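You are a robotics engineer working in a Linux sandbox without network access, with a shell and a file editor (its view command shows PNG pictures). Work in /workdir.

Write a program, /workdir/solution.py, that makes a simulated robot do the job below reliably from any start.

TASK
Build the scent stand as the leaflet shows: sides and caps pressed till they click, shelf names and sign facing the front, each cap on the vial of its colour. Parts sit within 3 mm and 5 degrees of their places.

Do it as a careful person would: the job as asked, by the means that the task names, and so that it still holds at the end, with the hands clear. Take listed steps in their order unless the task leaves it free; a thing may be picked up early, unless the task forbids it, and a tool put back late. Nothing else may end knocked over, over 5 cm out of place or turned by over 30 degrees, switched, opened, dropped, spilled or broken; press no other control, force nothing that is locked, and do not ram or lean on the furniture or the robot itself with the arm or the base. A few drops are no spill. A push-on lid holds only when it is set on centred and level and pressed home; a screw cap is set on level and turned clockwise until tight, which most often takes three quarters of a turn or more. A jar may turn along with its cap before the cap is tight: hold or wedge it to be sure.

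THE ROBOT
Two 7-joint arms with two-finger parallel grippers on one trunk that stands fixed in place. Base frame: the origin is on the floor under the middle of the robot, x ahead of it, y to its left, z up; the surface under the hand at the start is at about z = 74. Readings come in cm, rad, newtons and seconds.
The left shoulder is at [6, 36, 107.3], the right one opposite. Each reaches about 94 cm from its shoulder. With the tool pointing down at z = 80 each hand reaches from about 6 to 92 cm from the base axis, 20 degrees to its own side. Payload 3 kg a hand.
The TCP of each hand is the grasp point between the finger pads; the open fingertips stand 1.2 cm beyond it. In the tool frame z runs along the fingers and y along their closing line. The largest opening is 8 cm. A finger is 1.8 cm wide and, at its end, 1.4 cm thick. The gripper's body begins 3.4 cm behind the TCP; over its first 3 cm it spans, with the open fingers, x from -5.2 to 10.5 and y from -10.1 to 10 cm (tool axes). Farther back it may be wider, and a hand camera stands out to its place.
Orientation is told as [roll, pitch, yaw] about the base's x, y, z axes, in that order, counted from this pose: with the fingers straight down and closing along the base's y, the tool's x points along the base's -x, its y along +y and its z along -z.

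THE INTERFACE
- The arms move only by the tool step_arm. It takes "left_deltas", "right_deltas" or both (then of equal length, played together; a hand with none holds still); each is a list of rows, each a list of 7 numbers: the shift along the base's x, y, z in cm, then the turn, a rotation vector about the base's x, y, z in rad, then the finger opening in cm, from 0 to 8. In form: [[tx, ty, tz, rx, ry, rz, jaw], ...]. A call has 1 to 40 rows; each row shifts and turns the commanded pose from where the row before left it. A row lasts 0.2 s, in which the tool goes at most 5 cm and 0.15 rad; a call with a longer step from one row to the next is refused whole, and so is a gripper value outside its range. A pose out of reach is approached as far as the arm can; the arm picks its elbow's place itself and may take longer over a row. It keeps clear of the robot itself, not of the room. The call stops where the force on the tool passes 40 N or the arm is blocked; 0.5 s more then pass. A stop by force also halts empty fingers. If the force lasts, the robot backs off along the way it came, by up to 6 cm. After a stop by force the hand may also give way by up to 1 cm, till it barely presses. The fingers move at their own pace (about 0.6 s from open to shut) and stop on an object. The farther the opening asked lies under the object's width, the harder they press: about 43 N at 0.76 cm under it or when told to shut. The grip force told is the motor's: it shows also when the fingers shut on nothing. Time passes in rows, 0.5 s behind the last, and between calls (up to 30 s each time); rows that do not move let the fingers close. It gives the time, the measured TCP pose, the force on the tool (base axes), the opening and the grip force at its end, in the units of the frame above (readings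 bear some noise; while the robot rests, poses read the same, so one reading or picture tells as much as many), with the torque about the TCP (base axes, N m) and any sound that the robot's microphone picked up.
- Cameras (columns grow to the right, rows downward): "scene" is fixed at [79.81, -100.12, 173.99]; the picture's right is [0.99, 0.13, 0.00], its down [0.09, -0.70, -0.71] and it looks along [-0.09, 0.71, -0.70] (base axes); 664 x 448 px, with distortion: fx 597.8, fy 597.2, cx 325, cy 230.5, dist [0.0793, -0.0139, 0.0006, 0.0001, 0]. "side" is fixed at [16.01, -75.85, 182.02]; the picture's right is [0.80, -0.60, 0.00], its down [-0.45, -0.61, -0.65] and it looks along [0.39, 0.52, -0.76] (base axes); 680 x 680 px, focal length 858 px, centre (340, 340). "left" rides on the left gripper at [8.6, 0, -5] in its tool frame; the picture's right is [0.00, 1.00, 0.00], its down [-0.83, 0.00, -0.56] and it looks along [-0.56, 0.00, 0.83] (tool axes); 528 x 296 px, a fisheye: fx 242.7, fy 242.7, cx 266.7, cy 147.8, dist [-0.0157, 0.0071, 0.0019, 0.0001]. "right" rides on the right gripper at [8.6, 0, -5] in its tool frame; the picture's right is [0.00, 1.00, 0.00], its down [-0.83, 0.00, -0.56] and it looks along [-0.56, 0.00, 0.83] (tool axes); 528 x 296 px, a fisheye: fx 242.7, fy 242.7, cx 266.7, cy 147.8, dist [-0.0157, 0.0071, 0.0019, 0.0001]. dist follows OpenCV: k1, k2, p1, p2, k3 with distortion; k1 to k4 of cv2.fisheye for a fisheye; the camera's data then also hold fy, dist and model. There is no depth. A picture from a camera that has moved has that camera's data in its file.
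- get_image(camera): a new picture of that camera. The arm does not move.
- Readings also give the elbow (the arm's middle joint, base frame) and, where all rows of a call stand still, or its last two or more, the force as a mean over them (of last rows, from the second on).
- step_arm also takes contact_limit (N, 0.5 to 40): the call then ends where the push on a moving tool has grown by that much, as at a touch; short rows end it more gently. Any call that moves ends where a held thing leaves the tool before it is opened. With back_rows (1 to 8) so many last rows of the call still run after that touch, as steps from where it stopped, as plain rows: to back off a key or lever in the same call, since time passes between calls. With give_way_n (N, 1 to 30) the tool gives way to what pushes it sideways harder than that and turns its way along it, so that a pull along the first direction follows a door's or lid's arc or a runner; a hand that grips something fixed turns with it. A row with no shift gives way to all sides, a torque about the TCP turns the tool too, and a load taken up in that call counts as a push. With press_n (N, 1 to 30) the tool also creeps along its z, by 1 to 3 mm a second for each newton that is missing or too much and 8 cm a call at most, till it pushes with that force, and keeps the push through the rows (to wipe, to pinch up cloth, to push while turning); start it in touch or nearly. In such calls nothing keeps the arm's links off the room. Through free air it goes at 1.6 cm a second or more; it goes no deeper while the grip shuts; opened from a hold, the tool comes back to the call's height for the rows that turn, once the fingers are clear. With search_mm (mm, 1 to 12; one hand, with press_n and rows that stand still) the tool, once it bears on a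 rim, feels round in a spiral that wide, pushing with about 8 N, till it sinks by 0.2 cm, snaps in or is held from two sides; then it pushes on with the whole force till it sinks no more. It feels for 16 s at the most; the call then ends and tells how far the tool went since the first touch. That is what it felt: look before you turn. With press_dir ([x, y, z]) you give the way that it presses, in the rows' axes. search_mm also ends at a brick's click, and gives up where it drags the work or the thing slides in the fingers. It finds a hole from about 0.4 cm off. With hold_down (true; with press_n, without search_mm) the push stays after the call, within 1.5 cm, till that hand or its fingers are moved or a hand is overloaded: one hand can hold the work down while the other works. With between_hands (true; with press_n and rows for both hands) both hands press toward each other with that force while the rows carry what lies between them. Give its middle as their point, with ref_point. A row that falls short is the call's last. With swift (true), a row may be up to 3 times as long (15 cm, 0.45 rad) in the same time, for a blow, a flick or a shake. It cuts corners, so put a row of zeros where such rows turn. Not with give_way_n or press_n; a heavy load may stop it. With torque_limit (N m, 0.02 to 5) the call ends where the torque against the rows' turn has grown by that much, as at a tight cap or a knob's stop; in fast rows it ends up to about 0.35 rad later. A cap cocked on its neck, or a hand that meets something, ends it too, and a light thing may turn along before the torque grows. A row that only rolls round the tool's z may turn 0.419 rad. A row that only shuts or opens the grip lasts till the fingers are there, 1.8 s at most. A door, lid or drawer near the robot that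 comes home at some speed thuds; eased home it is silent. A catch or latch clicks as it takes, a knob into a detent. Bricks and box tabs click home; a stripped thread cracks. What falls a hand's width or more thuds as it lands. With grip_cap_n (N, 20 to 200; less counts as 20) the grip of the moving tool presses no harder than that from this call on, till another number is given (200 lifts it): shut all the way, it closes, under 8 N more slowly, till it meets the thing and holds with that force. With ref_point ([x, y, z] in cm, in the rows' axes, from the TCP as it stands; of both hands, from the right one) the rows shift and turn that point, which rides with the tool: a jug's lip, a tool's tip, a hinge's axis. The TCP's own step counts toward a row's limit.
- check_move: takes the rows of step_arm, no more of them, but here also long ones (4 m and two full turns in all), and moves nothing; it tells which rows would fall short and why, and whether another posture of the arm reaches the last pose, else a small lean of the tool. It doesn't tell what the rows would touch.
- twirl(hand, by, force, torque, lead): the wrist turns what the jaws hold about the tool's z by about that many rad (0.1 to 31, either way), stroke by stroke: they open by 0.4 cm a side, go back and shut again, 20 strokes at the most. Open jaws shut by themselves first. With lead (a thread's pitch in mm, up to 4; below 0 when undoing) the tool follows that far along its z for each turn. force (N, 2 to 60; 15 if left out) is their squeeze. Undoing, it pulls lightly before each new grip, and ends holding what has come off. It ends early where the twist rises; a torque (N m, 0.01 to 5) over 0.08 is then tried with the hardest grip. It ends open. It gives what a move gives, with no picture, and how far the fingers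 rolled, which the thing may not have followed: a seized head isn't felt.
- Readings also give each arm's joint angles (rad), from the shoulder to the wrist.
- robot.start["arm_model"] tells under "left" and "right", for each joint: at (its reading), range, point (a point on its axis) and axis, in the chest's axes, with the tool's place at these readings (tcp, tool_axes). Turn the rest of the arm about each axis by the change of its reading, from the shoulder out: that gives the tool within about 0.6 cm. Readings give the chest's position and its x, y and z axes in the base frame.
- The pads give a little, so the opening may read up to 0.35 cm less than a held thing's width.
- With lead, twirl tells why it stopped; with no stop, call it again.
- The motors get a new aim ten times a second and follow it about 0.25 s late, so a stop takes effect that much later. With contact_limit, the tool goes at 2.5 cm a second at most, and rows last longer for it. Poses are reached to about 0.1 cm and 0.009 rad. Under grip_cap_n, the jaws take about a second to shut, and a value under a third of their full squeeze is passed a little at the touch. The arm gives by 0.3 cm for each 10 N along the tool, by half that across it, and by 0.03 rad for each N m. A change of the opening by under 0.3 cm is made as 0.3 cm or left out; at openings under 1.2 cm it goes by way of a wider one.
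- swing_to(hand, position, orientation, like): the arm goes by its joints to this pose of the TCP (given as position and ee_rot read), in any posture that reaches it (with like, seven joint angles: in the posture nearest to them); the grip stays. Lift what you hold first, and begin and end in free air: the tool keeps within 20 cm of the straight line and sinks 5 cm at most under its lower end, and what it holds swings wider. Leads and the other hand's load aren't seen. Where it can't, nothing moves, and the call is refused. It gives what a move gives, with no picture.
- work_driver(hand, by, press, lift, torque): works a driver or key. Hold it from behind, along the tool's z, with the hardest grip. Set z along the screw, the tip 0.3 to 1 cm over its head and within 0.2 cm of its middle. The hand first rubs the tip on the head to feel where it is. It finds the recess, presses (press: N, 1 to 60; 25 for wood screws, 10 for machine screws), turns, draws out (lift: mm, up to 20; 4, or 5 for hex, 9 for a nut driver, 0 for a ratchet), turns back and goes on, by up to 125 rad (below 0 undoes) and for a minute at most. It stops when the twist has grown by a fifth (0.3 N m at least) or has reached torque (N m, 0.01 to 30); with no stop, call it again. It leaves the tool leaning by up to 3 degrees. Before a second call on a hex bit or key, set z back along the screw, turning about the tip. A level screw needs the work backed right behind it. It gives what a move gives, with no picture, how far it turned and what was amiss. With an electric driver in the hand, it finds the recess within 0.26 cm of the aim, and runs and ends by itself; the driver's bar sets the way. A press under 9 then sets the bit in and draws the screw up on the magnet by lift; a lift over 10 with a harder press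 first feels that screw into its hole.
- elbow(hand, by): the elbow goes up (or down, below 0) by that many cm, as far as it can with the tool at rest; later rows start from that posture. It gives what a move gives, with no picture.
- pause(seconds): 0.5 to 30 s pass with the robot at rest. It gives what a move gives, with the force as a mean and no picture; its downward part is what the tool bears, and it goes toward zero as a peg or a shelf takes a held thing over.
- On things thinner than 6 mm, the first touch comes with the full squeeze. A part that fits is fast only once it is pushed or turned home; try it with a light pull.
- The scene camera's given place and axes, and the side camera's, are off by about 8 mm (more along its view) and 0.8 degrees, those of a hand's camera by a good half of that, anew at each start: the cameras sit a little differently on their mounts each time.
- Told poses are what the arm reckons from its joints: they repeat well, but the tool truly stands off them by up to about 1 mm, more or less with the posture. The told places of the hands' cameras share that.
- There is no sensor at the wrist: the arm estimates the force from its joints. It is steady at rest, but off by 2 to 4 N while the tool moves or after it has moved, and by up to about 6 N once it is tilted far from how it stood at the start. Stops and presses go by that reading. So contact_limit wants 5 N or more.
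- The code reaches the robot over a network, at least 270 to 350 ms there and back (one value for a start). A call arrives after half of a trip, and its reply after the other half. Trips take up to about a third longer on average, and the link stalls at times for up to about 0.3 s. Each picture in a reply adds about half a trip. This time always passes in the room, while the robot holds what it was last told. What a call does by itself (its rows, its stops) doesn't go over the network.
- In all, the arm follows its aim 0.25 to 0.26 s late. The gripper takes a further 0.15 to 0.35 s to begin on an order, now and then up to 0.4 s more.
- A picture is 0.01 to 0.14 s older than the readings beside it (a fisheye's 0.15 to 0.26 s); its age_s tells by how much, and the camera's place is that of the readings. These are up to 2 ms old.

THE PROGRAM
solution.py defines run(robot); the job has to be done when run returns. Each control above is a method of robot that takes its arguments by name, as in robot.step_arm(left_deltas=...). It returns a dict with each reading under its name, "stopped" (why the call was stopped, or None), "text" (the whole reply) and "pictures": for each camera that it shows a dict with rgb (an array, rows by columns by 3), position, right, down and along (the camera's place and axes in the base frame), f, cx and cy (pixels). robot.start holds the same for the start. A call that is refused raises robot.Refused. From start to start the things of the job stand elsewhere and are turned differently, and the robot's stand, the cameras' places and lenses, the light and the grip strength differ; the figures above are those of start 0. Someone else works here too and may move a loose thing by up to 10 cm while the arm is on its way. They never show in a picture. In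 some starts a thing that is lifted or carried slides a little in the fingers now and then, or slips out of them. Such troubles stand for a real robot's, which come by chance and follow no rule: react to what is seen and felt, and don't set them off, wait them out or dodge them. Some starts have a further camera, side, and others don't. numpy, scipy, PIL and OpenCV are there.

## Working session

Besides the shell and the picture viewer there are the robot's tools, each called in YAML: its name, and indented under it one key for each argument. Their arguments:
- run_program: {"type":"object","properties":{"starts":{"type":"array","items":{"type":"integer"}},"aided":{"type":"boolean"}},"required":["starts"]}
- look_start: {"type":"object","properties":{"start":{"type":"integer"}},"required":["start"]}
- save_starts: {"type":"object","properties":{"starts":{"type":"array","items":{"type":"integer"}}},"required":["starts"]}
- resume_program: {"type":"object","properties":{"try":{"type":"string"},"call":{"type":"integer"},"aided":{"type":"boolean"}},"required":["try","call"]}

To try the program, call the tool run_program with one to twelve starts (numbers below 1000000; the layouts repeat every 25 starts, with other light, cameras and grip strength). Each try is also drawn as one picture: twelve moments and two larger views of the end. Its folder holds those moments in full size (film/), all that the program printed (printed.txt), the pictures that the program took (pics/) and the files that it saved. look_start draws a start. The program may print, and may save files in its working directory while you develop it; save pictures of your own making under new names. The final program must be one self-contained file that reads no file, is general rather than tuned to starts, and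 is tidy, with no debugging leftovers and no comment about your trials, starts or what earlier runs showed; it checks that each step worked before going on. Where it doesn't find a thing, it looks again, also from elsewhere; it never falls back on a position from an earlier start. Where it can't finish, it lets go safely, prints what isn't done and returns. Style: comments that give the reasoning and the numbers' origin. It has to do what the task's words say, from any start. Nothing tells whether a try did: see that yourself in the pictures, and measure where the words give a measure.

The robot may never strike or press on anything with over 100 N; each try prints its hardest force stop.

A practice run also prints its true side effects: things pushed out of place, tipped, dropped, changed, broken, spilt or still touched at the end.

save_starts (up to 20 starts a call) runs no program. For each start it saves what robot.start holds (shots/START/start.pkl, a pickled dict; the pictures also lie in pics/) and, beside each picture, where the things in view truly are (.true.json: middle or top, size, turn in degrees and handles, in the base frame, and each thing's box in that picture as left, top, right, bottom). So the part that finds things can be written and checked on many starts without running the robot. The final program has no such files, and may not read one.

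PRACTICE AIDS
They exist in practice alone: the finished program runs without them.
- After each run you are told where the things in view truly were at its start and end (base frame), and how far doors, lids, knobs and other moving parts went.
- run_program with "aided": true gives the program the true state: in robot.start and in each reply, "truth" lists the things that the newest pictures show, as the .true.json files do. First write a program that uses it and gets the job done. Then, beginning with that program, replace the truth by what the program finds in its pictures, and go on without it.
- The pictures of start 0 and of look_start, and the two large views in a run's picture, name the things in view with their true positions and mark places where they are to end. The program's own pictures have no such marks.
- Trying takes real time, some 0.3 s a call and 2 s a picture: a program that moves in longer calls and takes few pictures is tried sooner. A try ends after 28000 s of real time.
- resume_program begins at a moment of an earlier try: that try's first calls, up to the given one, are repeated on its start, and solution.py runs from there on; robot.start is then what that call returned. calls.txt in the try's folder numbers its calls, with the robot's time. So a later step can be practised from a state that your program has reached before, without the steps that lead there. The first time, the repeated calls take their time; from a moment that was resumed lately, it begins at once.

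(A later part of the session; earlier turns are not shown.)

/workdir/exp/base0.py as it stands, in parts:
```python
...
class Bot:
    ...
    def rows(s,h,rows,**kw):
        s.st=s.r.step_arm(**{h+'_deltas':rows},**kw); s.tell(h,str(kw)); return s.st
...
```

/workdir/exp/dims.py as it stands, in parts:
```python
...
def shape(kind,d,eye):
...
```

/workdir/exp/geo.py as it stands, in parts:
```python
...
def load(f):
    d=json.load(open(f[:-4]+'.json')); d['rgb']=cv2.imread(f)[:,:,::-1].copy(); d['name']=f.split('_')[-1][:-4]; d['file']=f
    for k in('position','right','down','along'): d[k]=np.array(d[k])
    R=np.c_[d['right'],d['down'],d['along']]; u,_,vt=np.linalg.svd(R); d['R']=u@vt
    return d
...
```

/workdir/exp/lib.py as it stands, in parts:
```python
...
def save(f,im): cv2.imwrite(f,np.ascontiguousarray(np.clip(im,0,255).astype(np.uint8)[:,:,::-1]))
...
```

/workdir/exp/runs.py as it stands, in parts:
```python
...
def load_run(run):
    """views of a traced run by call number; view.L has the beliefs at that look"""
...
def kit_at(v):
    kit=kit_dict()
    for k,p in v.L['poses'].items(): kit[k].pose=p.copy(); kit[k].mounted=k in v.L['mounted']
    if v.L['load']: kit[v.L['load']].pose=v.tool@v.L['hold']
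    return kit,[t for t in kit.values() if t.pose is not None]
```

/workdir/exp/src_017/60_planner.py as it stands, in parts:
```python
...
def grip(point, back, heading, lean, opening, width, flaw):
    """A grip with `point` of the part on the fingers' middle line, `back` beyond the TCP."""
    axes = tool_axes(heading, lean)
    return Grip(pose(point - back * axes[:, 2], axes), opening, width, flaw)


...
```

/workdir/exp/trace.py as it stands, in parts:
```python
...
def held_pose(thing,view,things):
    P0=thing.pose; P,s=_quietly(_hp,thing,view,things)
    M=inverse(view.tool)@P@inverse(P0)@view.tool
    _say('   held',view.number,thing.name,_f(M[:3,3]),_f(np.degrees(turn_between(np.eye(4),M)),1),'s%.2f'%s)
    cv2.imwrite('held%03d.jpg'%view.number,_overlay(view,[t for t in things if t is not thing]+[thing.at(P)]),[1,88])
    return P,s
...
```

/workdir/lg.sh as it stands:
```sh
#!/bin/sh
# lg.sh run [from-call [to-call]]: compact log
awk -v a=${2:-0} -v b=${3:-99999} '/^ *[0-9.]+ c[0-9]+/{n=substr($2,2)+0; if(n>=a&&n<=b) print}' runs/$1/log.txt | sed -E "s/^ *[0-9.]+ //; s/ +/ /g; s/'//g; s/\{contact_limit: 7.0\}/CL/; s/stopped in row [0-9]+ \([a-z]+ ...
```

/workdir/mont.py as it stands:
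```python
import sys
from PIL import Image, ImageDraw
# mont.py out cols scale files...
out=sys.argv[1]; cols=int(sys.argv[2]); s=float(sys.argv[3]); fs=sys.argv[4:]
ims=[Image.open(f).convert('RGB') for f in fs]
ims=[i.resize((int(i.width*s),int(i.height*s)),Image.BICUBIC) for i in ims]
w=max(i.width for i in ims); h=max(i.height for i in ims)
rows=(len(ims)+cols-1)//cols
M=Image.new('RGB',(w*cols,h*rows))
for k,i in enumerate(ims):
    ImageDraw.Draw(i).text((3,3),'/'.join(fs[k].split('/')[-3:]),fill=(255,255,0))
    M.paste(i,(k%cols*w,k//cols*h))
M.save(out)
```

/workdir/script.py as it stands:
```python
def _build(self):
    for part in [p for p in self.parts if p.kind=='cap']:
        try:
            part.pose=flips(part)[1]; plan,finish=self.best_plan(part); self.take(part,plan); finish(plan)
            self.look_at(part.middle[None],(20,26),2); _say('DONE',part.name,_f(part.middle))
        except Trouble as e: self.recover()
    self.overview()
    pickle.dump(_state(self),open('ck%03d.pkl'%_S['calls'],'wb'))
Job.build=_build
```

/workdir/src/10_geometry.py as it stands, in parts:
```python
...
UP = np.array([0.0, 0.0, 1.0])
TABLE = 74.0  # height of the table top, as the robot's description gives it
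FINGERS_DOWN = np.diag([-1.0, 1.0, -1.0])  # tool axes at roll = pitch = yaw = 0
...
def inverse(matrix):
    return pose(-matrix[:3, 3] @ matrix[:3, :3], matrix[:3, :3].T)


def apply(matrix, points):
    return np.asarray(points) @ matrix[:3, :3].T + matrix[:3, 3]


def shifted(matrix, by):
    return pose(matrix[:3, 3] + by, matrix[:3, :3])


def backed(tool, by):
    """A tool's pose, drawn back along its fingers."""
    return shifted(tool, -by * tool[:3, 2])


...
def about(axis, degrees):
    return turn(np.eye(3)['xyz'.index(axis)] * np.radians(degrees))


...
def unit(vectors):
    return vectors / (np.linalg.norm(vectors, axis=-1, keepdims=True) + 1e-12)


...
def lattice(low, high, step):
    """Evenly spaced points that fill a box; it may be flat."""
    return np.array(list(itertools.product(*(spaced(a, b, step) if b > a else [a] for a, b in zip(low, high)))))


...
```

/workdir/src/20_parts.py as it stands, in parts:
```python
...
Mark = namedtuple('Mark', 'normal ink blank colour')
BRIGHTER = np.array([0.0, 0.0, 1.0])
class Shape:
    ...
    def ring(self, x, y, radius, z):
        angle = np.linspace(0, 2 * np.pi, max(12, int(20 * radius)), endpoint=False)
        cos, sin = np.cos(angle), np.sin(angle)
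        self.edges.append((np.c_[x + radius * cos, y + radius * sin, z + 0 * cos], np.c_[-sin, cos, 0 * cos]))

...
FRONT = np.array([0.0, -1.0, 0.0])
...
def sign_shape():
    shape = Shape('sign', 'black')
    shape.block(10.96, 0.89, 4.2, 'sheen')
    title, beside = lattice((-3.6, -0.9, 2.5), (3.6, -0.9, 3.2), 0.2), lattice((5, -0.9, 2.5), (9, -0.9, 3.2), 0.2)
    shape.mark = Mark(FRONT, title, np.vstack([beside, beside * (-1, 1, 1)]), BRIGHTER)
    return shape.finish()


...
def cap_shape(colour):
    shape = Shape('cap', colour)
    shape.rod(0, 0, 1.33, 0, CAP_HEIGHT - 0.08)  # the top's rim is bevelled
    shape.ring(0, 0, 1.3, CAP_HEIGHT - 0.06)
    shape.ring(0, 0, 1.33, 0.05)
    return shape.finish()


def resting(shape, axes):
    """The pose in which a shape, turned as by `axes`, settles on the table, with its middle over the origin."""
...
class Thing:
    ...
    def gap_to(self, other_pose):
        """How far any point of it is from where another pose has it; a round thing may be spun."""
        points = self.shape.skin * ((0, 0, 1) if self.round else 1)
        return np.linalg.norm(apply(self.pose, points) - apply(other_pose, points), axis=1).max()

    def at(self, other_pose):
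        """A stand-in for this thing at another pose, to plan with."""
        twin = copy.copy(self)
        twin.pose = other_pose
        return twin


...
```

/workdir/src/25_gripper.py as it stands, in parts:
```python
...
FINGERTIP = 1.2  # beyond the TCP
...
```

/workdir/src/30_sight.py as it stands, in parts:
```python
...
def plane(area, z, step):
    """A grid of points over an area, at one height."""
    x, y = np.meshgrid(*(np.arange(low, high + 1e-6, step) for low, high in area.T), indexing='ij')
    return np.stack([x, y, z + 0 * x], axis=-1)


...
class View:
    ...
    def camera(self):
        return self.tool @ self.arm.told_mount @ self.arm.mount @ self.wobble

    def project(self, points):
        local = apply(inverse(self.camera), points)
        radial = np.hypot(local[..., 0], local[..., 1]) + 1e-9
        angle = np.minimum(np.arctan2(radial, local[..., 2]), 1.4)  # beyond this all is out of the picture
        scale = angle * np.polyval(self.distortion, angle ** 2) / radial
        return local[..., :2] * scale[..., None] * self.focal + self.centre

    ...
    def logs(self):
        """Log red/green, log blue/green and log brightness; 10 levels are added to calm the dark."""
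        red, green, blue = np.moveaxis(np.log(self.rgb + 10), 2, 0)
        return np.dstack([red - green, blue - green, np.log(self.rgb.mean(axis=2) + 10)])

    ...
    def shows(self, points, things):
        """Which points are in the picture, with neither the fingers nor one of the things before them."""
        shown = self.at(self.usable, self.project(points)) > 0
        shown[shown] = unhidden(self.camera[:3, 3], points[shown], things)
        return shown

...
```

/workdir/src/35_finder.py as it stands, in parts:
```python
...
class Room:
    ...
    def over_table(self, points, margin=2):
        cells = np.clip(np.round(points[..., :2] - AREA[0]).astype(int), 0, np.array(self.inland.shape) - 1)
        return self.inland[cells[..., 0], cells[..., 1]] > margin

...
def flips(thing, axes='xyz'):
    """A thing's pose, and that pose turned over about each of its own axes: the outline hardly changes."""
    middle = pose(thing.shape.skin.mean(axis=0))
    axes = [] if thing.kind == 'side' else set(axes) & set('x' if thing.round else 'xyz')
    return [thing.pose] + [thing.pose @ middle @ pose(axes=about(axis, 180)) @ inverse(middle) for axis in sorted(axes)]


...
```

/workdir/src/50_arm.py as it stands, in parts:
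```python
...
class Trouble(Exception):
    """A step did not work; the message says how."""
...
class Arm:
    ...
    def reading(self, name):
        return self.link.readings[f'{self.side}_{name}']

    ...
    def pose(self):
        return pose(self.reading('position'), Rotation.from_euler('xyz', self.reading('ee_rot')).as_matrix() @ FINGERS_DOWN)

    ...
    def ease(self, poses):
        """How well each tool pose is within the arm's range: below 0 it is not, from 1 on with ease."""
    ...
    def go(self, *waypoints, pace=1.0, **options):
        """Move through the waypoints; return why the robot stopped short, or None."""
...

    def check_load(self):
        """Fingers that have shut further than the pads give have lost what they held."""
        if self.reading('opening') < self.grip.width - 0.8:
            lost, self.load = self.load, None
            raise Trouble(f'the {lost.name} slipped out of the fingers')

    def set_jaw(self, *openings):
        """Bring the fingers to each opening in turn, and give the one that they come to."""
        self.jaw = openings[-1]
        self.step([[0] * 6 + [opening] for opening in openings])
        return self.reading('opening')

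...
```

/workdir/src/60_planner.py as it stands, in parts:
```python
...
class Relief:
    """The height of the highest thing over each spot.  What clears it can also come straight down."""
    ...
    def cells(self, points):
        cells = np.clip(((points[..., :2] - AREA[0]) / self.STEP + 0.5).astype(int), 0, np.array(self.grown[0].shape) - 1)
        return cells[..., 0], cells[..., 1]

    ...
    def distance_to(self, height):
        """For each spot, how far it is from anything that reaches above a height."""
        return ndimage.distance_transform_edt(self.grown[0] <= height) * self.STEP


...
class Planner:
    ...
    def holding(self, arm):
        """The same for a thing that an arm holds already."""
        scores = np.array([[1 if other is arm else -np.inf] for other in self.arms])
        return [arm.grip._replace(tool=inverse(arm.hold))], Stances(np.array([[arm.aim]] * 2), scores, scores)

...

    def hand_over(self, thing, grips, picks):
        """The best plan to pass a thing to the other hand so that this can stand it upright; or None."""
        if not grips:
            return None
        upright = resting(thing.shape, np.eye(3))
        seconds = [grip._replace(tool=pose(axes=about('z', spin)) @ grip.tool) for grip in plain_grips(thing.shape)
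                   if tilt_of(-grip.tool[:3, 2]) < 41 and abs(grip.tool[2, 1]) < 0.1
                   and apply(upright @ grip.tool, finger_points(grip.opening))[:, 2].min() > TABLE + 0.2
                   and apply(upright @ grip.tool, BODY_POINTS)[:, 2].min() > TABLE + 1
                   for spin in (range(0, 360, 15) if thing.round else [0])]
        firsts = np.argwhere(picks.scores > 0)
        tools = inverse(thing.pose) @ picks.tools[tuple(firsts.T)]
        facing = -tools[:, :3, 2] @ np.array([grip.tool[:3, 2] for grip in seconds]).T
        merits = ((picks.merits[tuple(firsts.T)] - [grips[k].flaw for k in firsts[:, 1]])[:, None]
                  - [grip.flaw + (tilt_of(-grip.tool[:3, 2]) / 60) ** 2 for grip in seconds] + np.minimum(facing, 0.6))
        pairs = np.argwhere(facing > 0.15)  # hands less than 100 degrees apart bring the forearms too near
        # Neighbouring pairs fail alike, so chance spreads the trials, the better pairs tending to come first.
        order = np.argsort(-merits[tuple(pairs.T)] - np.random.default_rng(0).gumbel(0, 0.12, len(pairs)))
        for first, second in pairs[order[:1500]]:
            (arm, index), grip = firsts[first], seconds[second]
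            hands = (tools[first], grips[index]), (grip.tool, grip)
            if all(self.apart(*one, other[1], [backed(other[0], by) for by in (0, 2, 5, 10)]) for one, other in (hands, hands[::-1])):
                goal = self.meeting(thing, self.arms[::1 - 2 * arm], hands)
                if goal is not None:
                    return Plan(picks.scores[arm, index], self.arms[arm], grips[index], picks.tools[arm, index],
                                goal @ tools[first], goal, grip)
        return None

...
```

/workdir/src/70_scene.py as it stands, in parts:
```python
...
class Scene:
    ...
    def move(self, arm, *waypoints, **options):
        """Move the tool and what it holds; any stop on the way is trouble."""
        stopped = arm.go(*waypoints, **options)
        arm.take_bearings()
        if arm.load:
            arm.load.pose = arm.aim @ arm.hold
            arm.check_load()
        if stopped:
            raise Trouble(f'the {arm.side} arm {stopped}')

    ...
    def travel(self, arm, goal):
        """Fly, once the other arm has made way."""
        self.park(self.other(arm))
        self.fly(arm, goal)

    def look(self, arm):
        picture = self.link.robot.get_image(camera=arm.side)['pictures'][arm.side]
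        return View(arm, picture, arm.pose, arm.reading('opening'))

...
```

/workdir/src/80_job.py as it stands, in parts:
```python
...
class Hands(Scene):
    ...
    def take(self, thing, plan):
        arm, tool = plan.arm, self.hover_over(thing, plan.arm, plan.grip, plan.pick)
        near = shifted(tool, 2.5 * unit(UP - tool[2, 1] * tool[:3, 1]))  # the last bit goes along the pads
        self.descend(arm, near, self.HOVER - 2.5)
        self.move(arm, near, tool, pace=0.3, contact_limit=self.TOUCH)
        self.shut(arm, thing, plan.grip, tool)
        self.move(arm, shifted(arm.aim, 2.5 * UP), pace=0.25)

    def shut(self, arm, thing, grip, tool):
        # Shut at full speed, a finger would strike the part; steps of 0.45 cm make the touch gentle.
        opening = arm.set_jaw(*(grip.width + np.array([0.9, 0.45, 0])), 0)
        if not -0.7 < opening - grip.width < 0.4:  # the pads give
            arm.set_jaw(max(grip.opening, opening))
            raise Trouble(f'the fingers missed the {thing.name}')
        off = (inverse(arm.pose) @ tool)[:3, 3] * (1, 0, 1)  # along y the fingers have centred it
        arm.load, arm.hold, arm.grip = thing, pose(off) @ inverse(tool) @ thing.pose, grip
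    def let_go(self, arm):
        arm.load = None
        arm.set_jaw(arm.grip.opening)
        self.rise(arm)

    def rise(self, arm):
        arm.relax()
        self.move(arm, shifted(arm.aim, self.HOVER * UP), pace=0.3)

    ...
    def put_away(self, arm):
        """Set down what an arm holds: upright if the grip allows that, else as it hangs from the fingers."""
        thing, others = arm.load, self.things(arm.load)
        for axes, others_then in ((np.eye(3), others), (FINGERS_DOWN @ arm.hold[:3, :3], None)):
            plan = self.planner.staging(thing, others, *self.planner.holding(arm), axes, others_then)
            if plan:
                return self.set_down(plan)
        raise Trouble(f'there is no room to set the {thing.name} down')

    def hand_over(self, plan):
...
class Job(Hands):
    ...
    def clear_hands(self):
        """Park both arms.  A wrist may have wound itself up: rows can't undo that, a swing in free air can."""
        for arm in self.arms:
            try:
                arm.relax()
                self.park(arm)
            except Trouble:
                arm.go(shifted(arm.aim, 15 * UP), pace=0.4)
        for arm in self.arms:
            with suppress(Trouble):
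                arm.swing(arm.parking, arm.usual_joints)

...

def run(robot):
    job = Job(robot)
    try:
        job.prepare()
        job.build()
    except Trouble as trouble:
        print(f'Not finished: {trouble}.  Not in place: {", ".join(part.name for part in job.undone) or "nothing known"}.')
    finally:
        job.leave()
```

```bash
cd /workdir && W=150 ./lg.sh 021_start3 395 410 | grep -E "take|held|CL|\] F" | head; python -m exp.t_crop 021_start3 50.06 14.94 75.3 2.5 v/a.png 282 285 287 ;python -m exp.t_crop 021_start3 47.57 -15.06 75.3 2.5 v/b.png 309 312 314; python -m exp.t_crop 021_start3 42.54 12.55 75.3 2.5 v/c.png 336 339 341;  python -m exp.t_crop 021_start3 54.9 -7.6 75.3 2.5 v/d.png 363 366 368; python -m exp.t_crop 021_start3 55.0 7.5 75.3 2.5 v/e.png 390 393 395;python -m exp.t_crop 021_start3 53.3 -25.3 75.3 2.5 v/f.png 262 262 262; python mont.py v/m.png 2 1 v/a.png v/b.png v/c.png v/d.png v/e.png v/f.png
```

```text
c395 take green cap right 1.00 h13 l-20 > h-129 l-5 grip[-.3 0 .0][50 -1 115]
c399 r CL [68.41 -32.27 75.68] F [-.5 .1 -.2] open 3.98 
c400 r [68.40 -32.27 75.68] F [-.6 0 .0] open 2.6 
c403 held 403 green cap [0 0 0] [0 0 0] s.92
c406 l CL [50.06 .62 115.11] F [-2.8 2.2 -1.1] open 4.05 
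c407 l [50.02 .58 115.11] F [-2.3 2.5 -2.2] open 2.6 
c408 r [50.33 -.82 114.86] F [-5.0 0 .1] open 3.98 Traceback (most recent call last):
  File "<frozen runpy>", line 203, in _run_module_as_main
  File "<frozen runpy>", line 88, in _run_code
  File "/workdir/exp/t_crop.py", line 5, in <module>
    v=V[n]; u=v.project(P); r=half*243/np.linalg.norm(v.camera[:3,3]-P)
      ~^^^
KeyError: 336
```

View /workdir/v/m.png

```text
read_image /workdir/v/m.png failed: ret.returncode=1, ret.stderr=b'convert: the picture is 3800x4788 pixels; each side may be at most 4096\n'
```

```bash
cd /workdir && cat mont.py; python - <<'E'
import pickle
print(list(pickle.load(open('runs/021_start3/looks.pkl','rb'))['looks']))
E
```

```text
import sys
from PIL import Image, ImageDraw
# mont.py out cols scale files...
out=sys.argv[1]; cols=int(sys.argv[2]); s=float(sys.argv[3]); fs=sys.argv[4:]
ims=[Image.open(f).convert('RGB') for f in fs]
ims=[i.resize((int(i.width*s),int(i.height*s)),Image.BICUBIC) for i in ims]
w=max(i.width for i in ims); h=max(i.height for i in ims)
rows=(len(ims)+cols-1)//cols
M=Image.new('RGB',(w*cols,h*rows))
for k,i in enumerate(ims):
    ImageDraw.Draw(i).text((3,3),'/'.join(fs[k].split('/')[-3:]),fill=(255,255,0))
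    M.paste(i,(k%cols*w,k//cols*h))
M.save(out)
[262, 268, 277, 282, 285, 287, 289, 295, 304, 309, 312, 314, 317, 323, 332, 337, 339, 341, 343, 349, 358, 363, 366, 368, 370, 376, 385, 390, 393, 395, 397, 403, 415, 417, 419, 421]
```

```bash
cd /workdir && python -m exp.t_crop 021_start3 42.54 12.55 75.3 2.5 v/c.png 337 339 341; python mont.py v/m.png 2 1 v/a.png v/b.png v/c.png v/d.png v/e.png v/f.png
```

```text
(no output)
```

View /workdir/v/m.png

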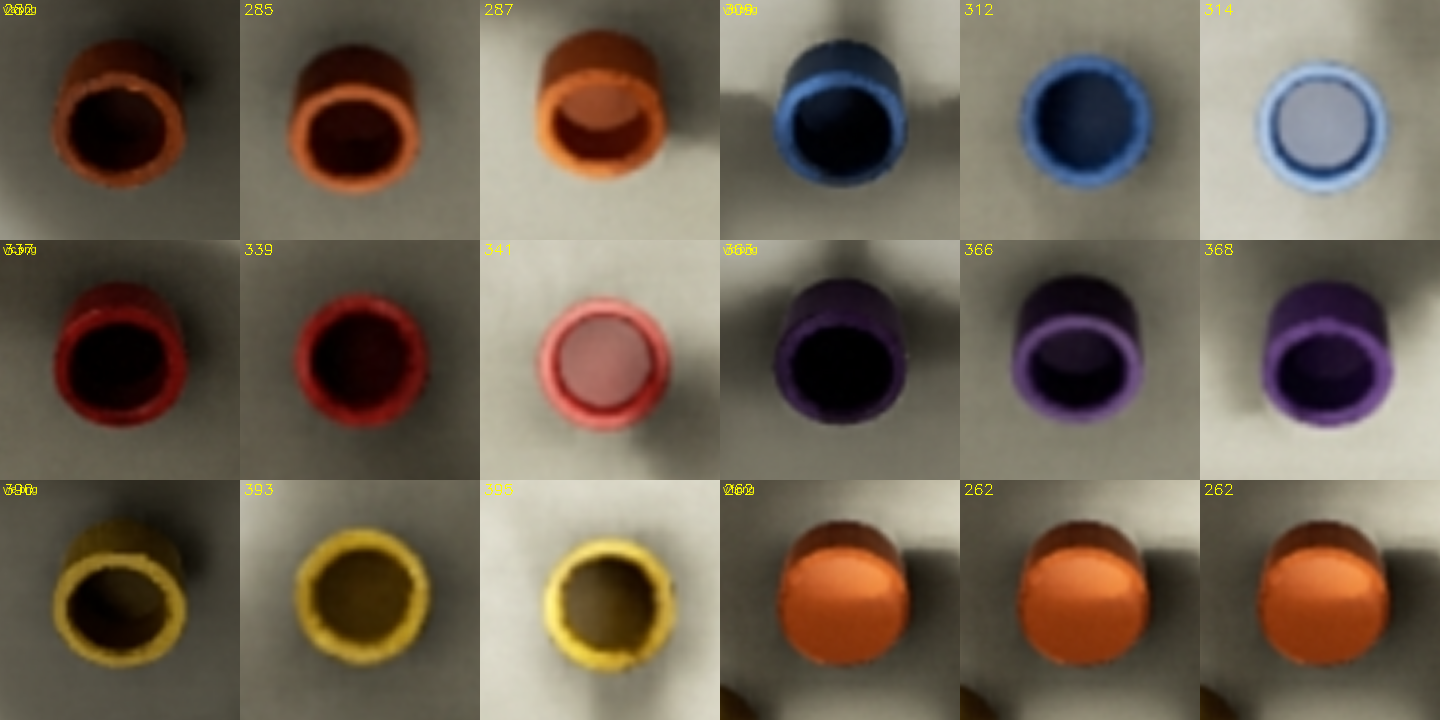

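```bash
cd /workdir && cat > exp/t_rect.py <<'E'
from exp.runs import *
arms,V,D=load_run('019_start8'); rows=[]
for name,hy,H in(('sign',.89,4.2),('cream shelf',2.39,1.8),('pink shelf',2.39,1.8),('brown shelf',2.39,1.8)):
    c=[]
    for n,v in V.items():
        if n<36: continue
        kit,things=kit_at(v); t=kit[name]
        if t.pose is None or v.L['load']==name: continue
        P=apply(t.pose,lattice((-9,-hy,.5),(9,-hy,H-.5),.6)); d=v.camera[:3,3]-P.mean(0); sh=-unit(d)@t.pose[:3,1]*243/np.linalg.norm(d)
        if v.shows(P,things).mean()>.9: c.append((sh,n,t.pose))
    for sh,n,T in sorted(c,key=lambda x:-x[0])[:2 if name=='sign' else 1]:
        x,z=np.meshgrid(np.arange(-11.5,11.5,1/50),np.arange(H+.3,-.3,-1/50)); u=V[n].project(apply(T,np.stack([x,0*x-hy,z],-1))).astype(np.float32)
        im=cv2.remap(V[n].rgb,u[...,0],u[...,1],cv2.INTER_CUBIC)*1.5
        for k in range(-11,12): im[-8:,int((k+11.5)*50)]=(255,255,0)
        for k in range(0,int(H)+1): im[int((H+.3-k)*50),:14]=(255,255,0)
        rows.append(im); print(name,n,sh)
save('v/m.png',np.vstack(rows))
E
python -m exp.t_rect
```

```text
sign 283 10.986182932214088
sign 169 6.882170703282079
cream shelf 169 8.511823284416117
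pink shelf 50 9.041686954172247
brown shelf 207 6.324085538788658
```

View /workdir/v/m.png

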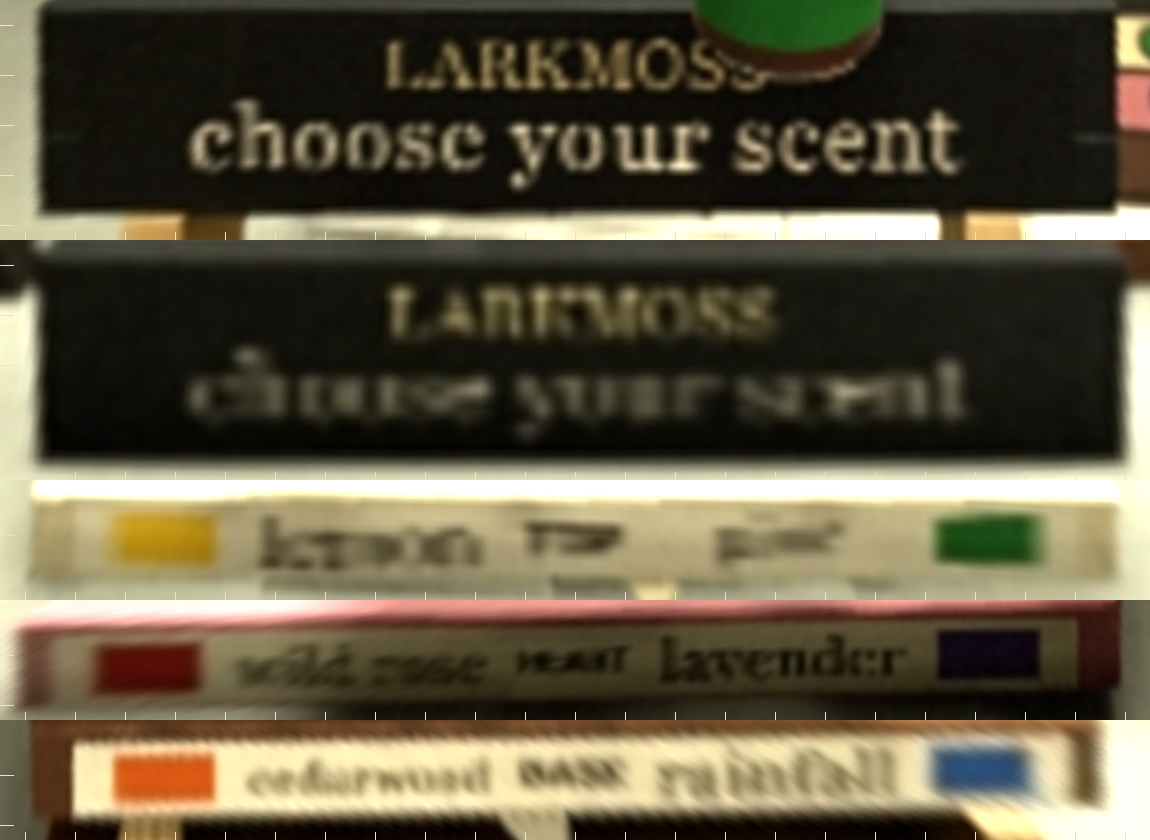

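```bash
cd /workdir && rm script.py && cat > /tmp/sub.py <<'E'
def sub(f,old,new):
    f='/workdir/src/'+f; s=open(f).read(); assert s.count(old)==1,(f,old,s.count(old)); open(f,'w').write(s.replace(old,new))
def between(f,a,b):
    s=open('/workdir/src/'+f).read(); i=s.index(a); return s[i:s.index(b,i)]
E
cp /tmp/sub.py exp/sub.py; python - <<'E'
from exp.sub import *
sub('20_parts.py',between('20_parts.py',"    title, beside =","    shape.mark = Mark(FRONT, title"),
'''    # The title is shorter than the line under it, so these patches also tell if the sign is upside down.
    title, beside = (lattice((left, -0.9, 2.6), (right, -0.9, 3.2), 0.2) for left, right in ((-3.6, 3.6), (4.6, 7.4)))
''')
sub('20_parts.py','''    shape.ring(0, 0, 1.33, 0.05)
''','''    shape.ring(0, 0, 1.33, 0.05)
    shape.ring(0, 0, 1.0, 0)
    circle = np.array([about('z', angle)[0] for angle in range(0, 360, 15)])
    shape.mark = Mark(-UP, 0.7 * circle, 1.14 * circle, -BRIGHTER)  # the hollow is darker than its rim
''')
sub('60_planner.py','''        """The same for a thing that an arm holds already."""
''','''        """The same for a thing that an arm holds already.  The fingertips may touch down just before it does."""
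''')
sub('60_planner.py',"[arm.grip._replace(tool=inverse(arm.hold))]","[arm.grip._replace(tool=shifted(inverse(arm.hold), -0.3 * arm.hold[2, :3]))]")
E
cat > exp/t_capmark.py <<'E'
from exp.runs import *
def raw(t,v,things):
    normal,ink,blank,colour=t.shape.mark; d=v.camera[:3,3]-apply(t.pose,ink.mean(0)); sh=unit(d)@t.pose[:3,:3]@normal*243/np.linalg.norm(d)
    P=[apply(t.pose,p) for p in(ink,blank)]; S=[v.shows(p,things) for p in P]
    if sh<2 or min(s.mean() for s in S)<.6: return None
    im=cv2.blur(v.logs@np.float32(colour),(2,2)); a,b=(np.median(v.at(im,v.project(p[s]))) for p,s in zip(P,S)); return sh,a-b
R={'down':[],'up':[],'sign':[],'signflip':[]}
for run in ['021_start3','019_start3','019_start8','019_start9','019_start1']:
    arms,V,D=load_run(run)
    for n,v in V.items():
        if n<36: continue
        kit,things=kit_at(v)
        for t in things:
            if v.L['load']==t.name: continue
            if t.kind=='cap':
                turned=run=='021_start3' and t.name!='green cap' and n>{'o':281,'b':308,'r':336,'p':362,'y':389}[t.name[0]]
                if run=='021_start3' and not turned: continue
                r=raw(t.at(flips(t)[1]),v,things)
                if r: R['down' if turned else 'up'].append(r)
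            if t.kind=='sign':
                for k,p in(('sign',t.pose),('signflip',flips(t,'y')[1])):
                    r=raw(t.at(p),v,things)
                    if r: R[k].append(r)
for k,r in R.items():
    r=np.array(r)
    for lo,hi in((2,4),(4,6),(6,9),(9,30)):
        x=r[(r[:,0]>=lo)&(r[:,0]<hi),1]
        if len(x): print(k,lo,hi,len(x),np.percentile(x,[0,10,50,90,100]).round(2))
E
python -m exp.t_capmark
```

```text
down 2 4 5 [0.76 0.84 0.98 1.22 1.22]
down 4 6 11 [0.51 0.56 0.86 1.59 1.94]
down 6 9 18 [0.15 0.2  0.54 0.9  1.41]
down 9 30 23 [0.07 0.28 1.23 1.61 1.8 ]
up 2 4 471 [-0.37 -0.15 -0.06  0.01  0.11]
up 4 6 382 [-0.35 -0.13 -0.05  0.01  0.1 ]
up 6 9 303 [-0.2  -0.11 -0.04  0.01  0.12]
up 9 30 359 [-0.33 -0.13 -0.03  0.03  0.46]
sign 2 4 5 [0.18 0.27 0.41 0.68 0.74]
sign 4 6 17 [0.49 0.63 0.72 0.81 0.83]
sign 6 9 29 [0.06 0.43 0.61 0.77 0.85]
sign 9 30 8 [0.43 0.46 0.56 0.76 0.78]
signflip 2 4 6 [-0.15 -0.13 -0.07 -0.03 -0.01]
signflip 4 6 25 [-0.36 -0.16 -0.08 -0.01  0.04]
signflip 6 9 25 [-0.37 -0.24 -0.09 -0.01  0.11]
signflip 9 30 9 [-0.36 -0.34 -0.24 -0.15 -0.06]
```

```bash
cd /workdir && python - <<'E'
from exp.sub import *
sub('60_planner.py',"shifted(inverse(arm.hold), -0.3 * arm.hold[2, :3])","backed(inverse(arm.hold), 0.3)")
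E
W=170 ./lg.sh 019_start1 246 313 | cut -c1-150; W=170 ./lg.sh 019_start8 150 157;  sed -n '252,256p' runs/019_start1/calls.txt
```

```text
c247 fit 247 board+ [0 0 -.01] [0 0 -.1] s.83/.72 n471
c247 fit 247 yellow vial [.05 -.03 -.11] [.1 -.1 0] s.74/.64 n23
c247 take green vial right 1.00 h159 l-20 > h-178 l-20 grip[.2 0 4.0][74 -13 84]
c249 fit 249 green vial [-.09 .02 .02] [0 0 0] s.74/.58 n31
c251 r CL [85.38 -29.79 77.98] F [-.3 -1.8 3.5] open 4.27 
c252 r [85.38 -29.81 77.99] F [-.3 -1.9 3.5] open 2.87 
c253 !! take the green vial slipped out of the fingers
c253 recover
c255 r relax [28.01 -58.05 112.05] F [-1.3 -1.5 0] open 1.75 
c256 l relax [28.06 57.99 112.05] F [-.3 -1.2 .6] open 6.54 
c256 review 
c257 r [71.45 -29.88 96.44] F [-.1 -1.1 2.3] open 7.98 heard: thud
c264 seek green vial 
c264 search green vial 0 [70.9 -50.7 91.5] up[.9 .2 -.4] views [258, 260, 262, 264]
c285 search green vial .59 [39.3 -54.9 75.5] up[-.9 .5 0] views [274, 277, 279, 281, 283, 285]
c292 search green vial .76 [40.8 -54.5 75.5] up[.2 1.0 0] views [283, 285, 288, 290, 292]
c292 checks red cap .91/.12
c292 take green vial right .80 h2 l-50 > h120 l40 grip[-.3 0 3.9][48 -8 74]
c294 fit 294 green vial [.16 -.02 .04] [0 0 .2] s.83/.79 n75
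c296 r CL [41.96 -54.48 75.83] F [-3.0 -.8 -1.7] open 4.3 
c297 r [41.95 -54.48 75.85] F [-3.0 -1.0 -1.5] open 2.9 
c298 set_down right .80 h2 l-50 > h120 l40 grip[-.3 0 3.9][48 -8 74]
c300 held 300 green vial [0 .00 0] [0 0 0] s.58
c302 r CL [47.66 -7.82 77.97] F [-2.4 1.8 -1.2] open 2.9 TOUCH
c303 r [47.66 -7.82 77.97] F [-2.2 2.0 -2.1] open 4.3 
c305 fit 305 green vial [-.05 -.11 .08] [0 .0 0] s.77/.66 n70
c305 review 
c313 seek green vial 
c313 search green vial .76 [47.5 -7.5 76.9] up[0 .0 1.0] views [307, 309, 311, 313]
c313 checks brown shelf .78/.19, pink shelf .91/.10, orange vial .00/.27, blue vial .00/.20, red vial .00/.16, green cap .88/.07
c313 seek orange vial 
c313 search orange vial .10 [61.7 -5.4 83.0] up[.5 -.7 -.5] views [307, 309, 311, 313]
c151 fit 151 cream shelf [-.11 -.03 .02] [.1 0 0] s.91/.84 n203
c153 r CL [39.81 2.50 76.08] F [.9 1.0 -.6] open 6.12 
c154 r [39.81 2.49 76.09] F [1.0 .9 0] open 4.75 
c155 r [39.84 2.58 78.59] F [-.3 .5 -.7] open 3.74 stopped in row 4 (right hand): the held thing left the tool
c155 !! take the cream shelf slipped out of the fingers
c155 recover
c157 r relax [28.04 -58.03 112.04] F [-1.4 -.2 -.2] open 0 
252 627.2 s step_arm
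253 628.9 s step_arm
254 634.4 s step_arm
255 636.8 s swing_to
256 638.5 s swing_to
```

```bash
cd /workdir && python - <<'E'
from exp.sub import *
sub('50_arm.py',between('50_arm.py',"    def check_load(self):","    def set_jaw("),'''    def check_load(self, stopped=False):
        """Fingers that shut further than the pads give have lost their load, or caught it where it is thinner."""
        if stopped:  # they may not have had the time yet
            self.set_jaw(0)
        if self.reading('opening') < self.grip.width - 0.8:
            thing, self.grip = self.load, self.grip._replace(width=self.set_jaw(0))
            if self.grip.width > 0.4:
                raise Trouble(f'the {thing.name} has shifted in the fingers')
            self.load = None
            raise Trouble(f'the {thing.name} slipped out of the fingers')

''')
sub('70_scene.py',"            arm.check_load()\n","            arm.check_load(stopped)\n")
sub('80_job.py','''        self.move(arm, shifted(arm.aim, 2.5 * UP), pace=0.25)
''','''        try:
            self.move(arm, shifted(arm.aim, 2.5 * UP), pace=0.25)
            if thing.gap_to(held_pose(thing, self.look(arm), self.things())[0]) > 0.9:
                raise Trouble(f'the {thing.name} has slid in the fingers')
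        except Trouble:  # here it can still go back to where it came from
            if arm.load:
                self.lower(arm)
            raise
''')
sub('80_job.py','''    def rise(self, arm):''','''    def lower(self, arm):
        """Let a load down till it touches something, and let go of it."""
        arm.go(shifted(arm.aim, (TABLE + FINGERTIP - arm.aim[2, 3]) * UP), pace=0.3, contact_limit=self.TOUCH)
        self.let_go(arm)

    def rise(self, arm):''')
sub('80_job.py','''        raise Trouble(f'there is no room to set the {thing.name} down')
''','''        self.travel(arm, self.planner.over_open_table(arm, others))
        self.lower(arm)
        raise Trouble(f'the {thing.name} had to be put down anyhow')
''')
sub('80_job.py',between('80_job.py',"        for arm in self.arms:\n            with suppress(Trouble):\n                if arm.load:\n                    self.put_away","def run("),'''        for arm in self.arms * self.ATTEMPTS:
            with suppress(Trouble):
                if arm.load:
                    self.put_away(arm)
        self.clear_hands()


''')
sub('80_job.py','''            except Trouble:
                arm.go(shifted(arm.aim, 15 * UP), pace=0.4)
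''','''            except Trouble:
                with suppress(Trouble):
                    arm.go(shifted(arm.aim, 15 * UP), pace=0.4)
''')
sub('60_planner.py','''    def hand_over(self, thing, grips, picks):''','''    def over_open_table(self, arm, things):
        """A tool pose, pointing down, over the spot within an arm's reach that is farthest from everything."""
        relief, spots = Relief(self.room, things), plane(self.STAGE, TABLE + 10, 2.5).reshape(-1, 3)
        tools = np.array([pose(spot, FINGERS_DOWN) for spot in spots])
        usable = (arm.ease(tools) > 0.5) * self.room.over_table(spots, 10)
        return tools[np.argmax(usable * relief.distance_to(TABLE)[relief.cells(spots)])]

    def hand_over(self, thing, grips, picks):''')
E
./build.sh
```

```text
2197 solution.py
UNDEFINED {'uniform', 'gumbel', 'choice', 'default_rng'}
long lines [454, 843, 1169, 1372, 1418, 2018]
```

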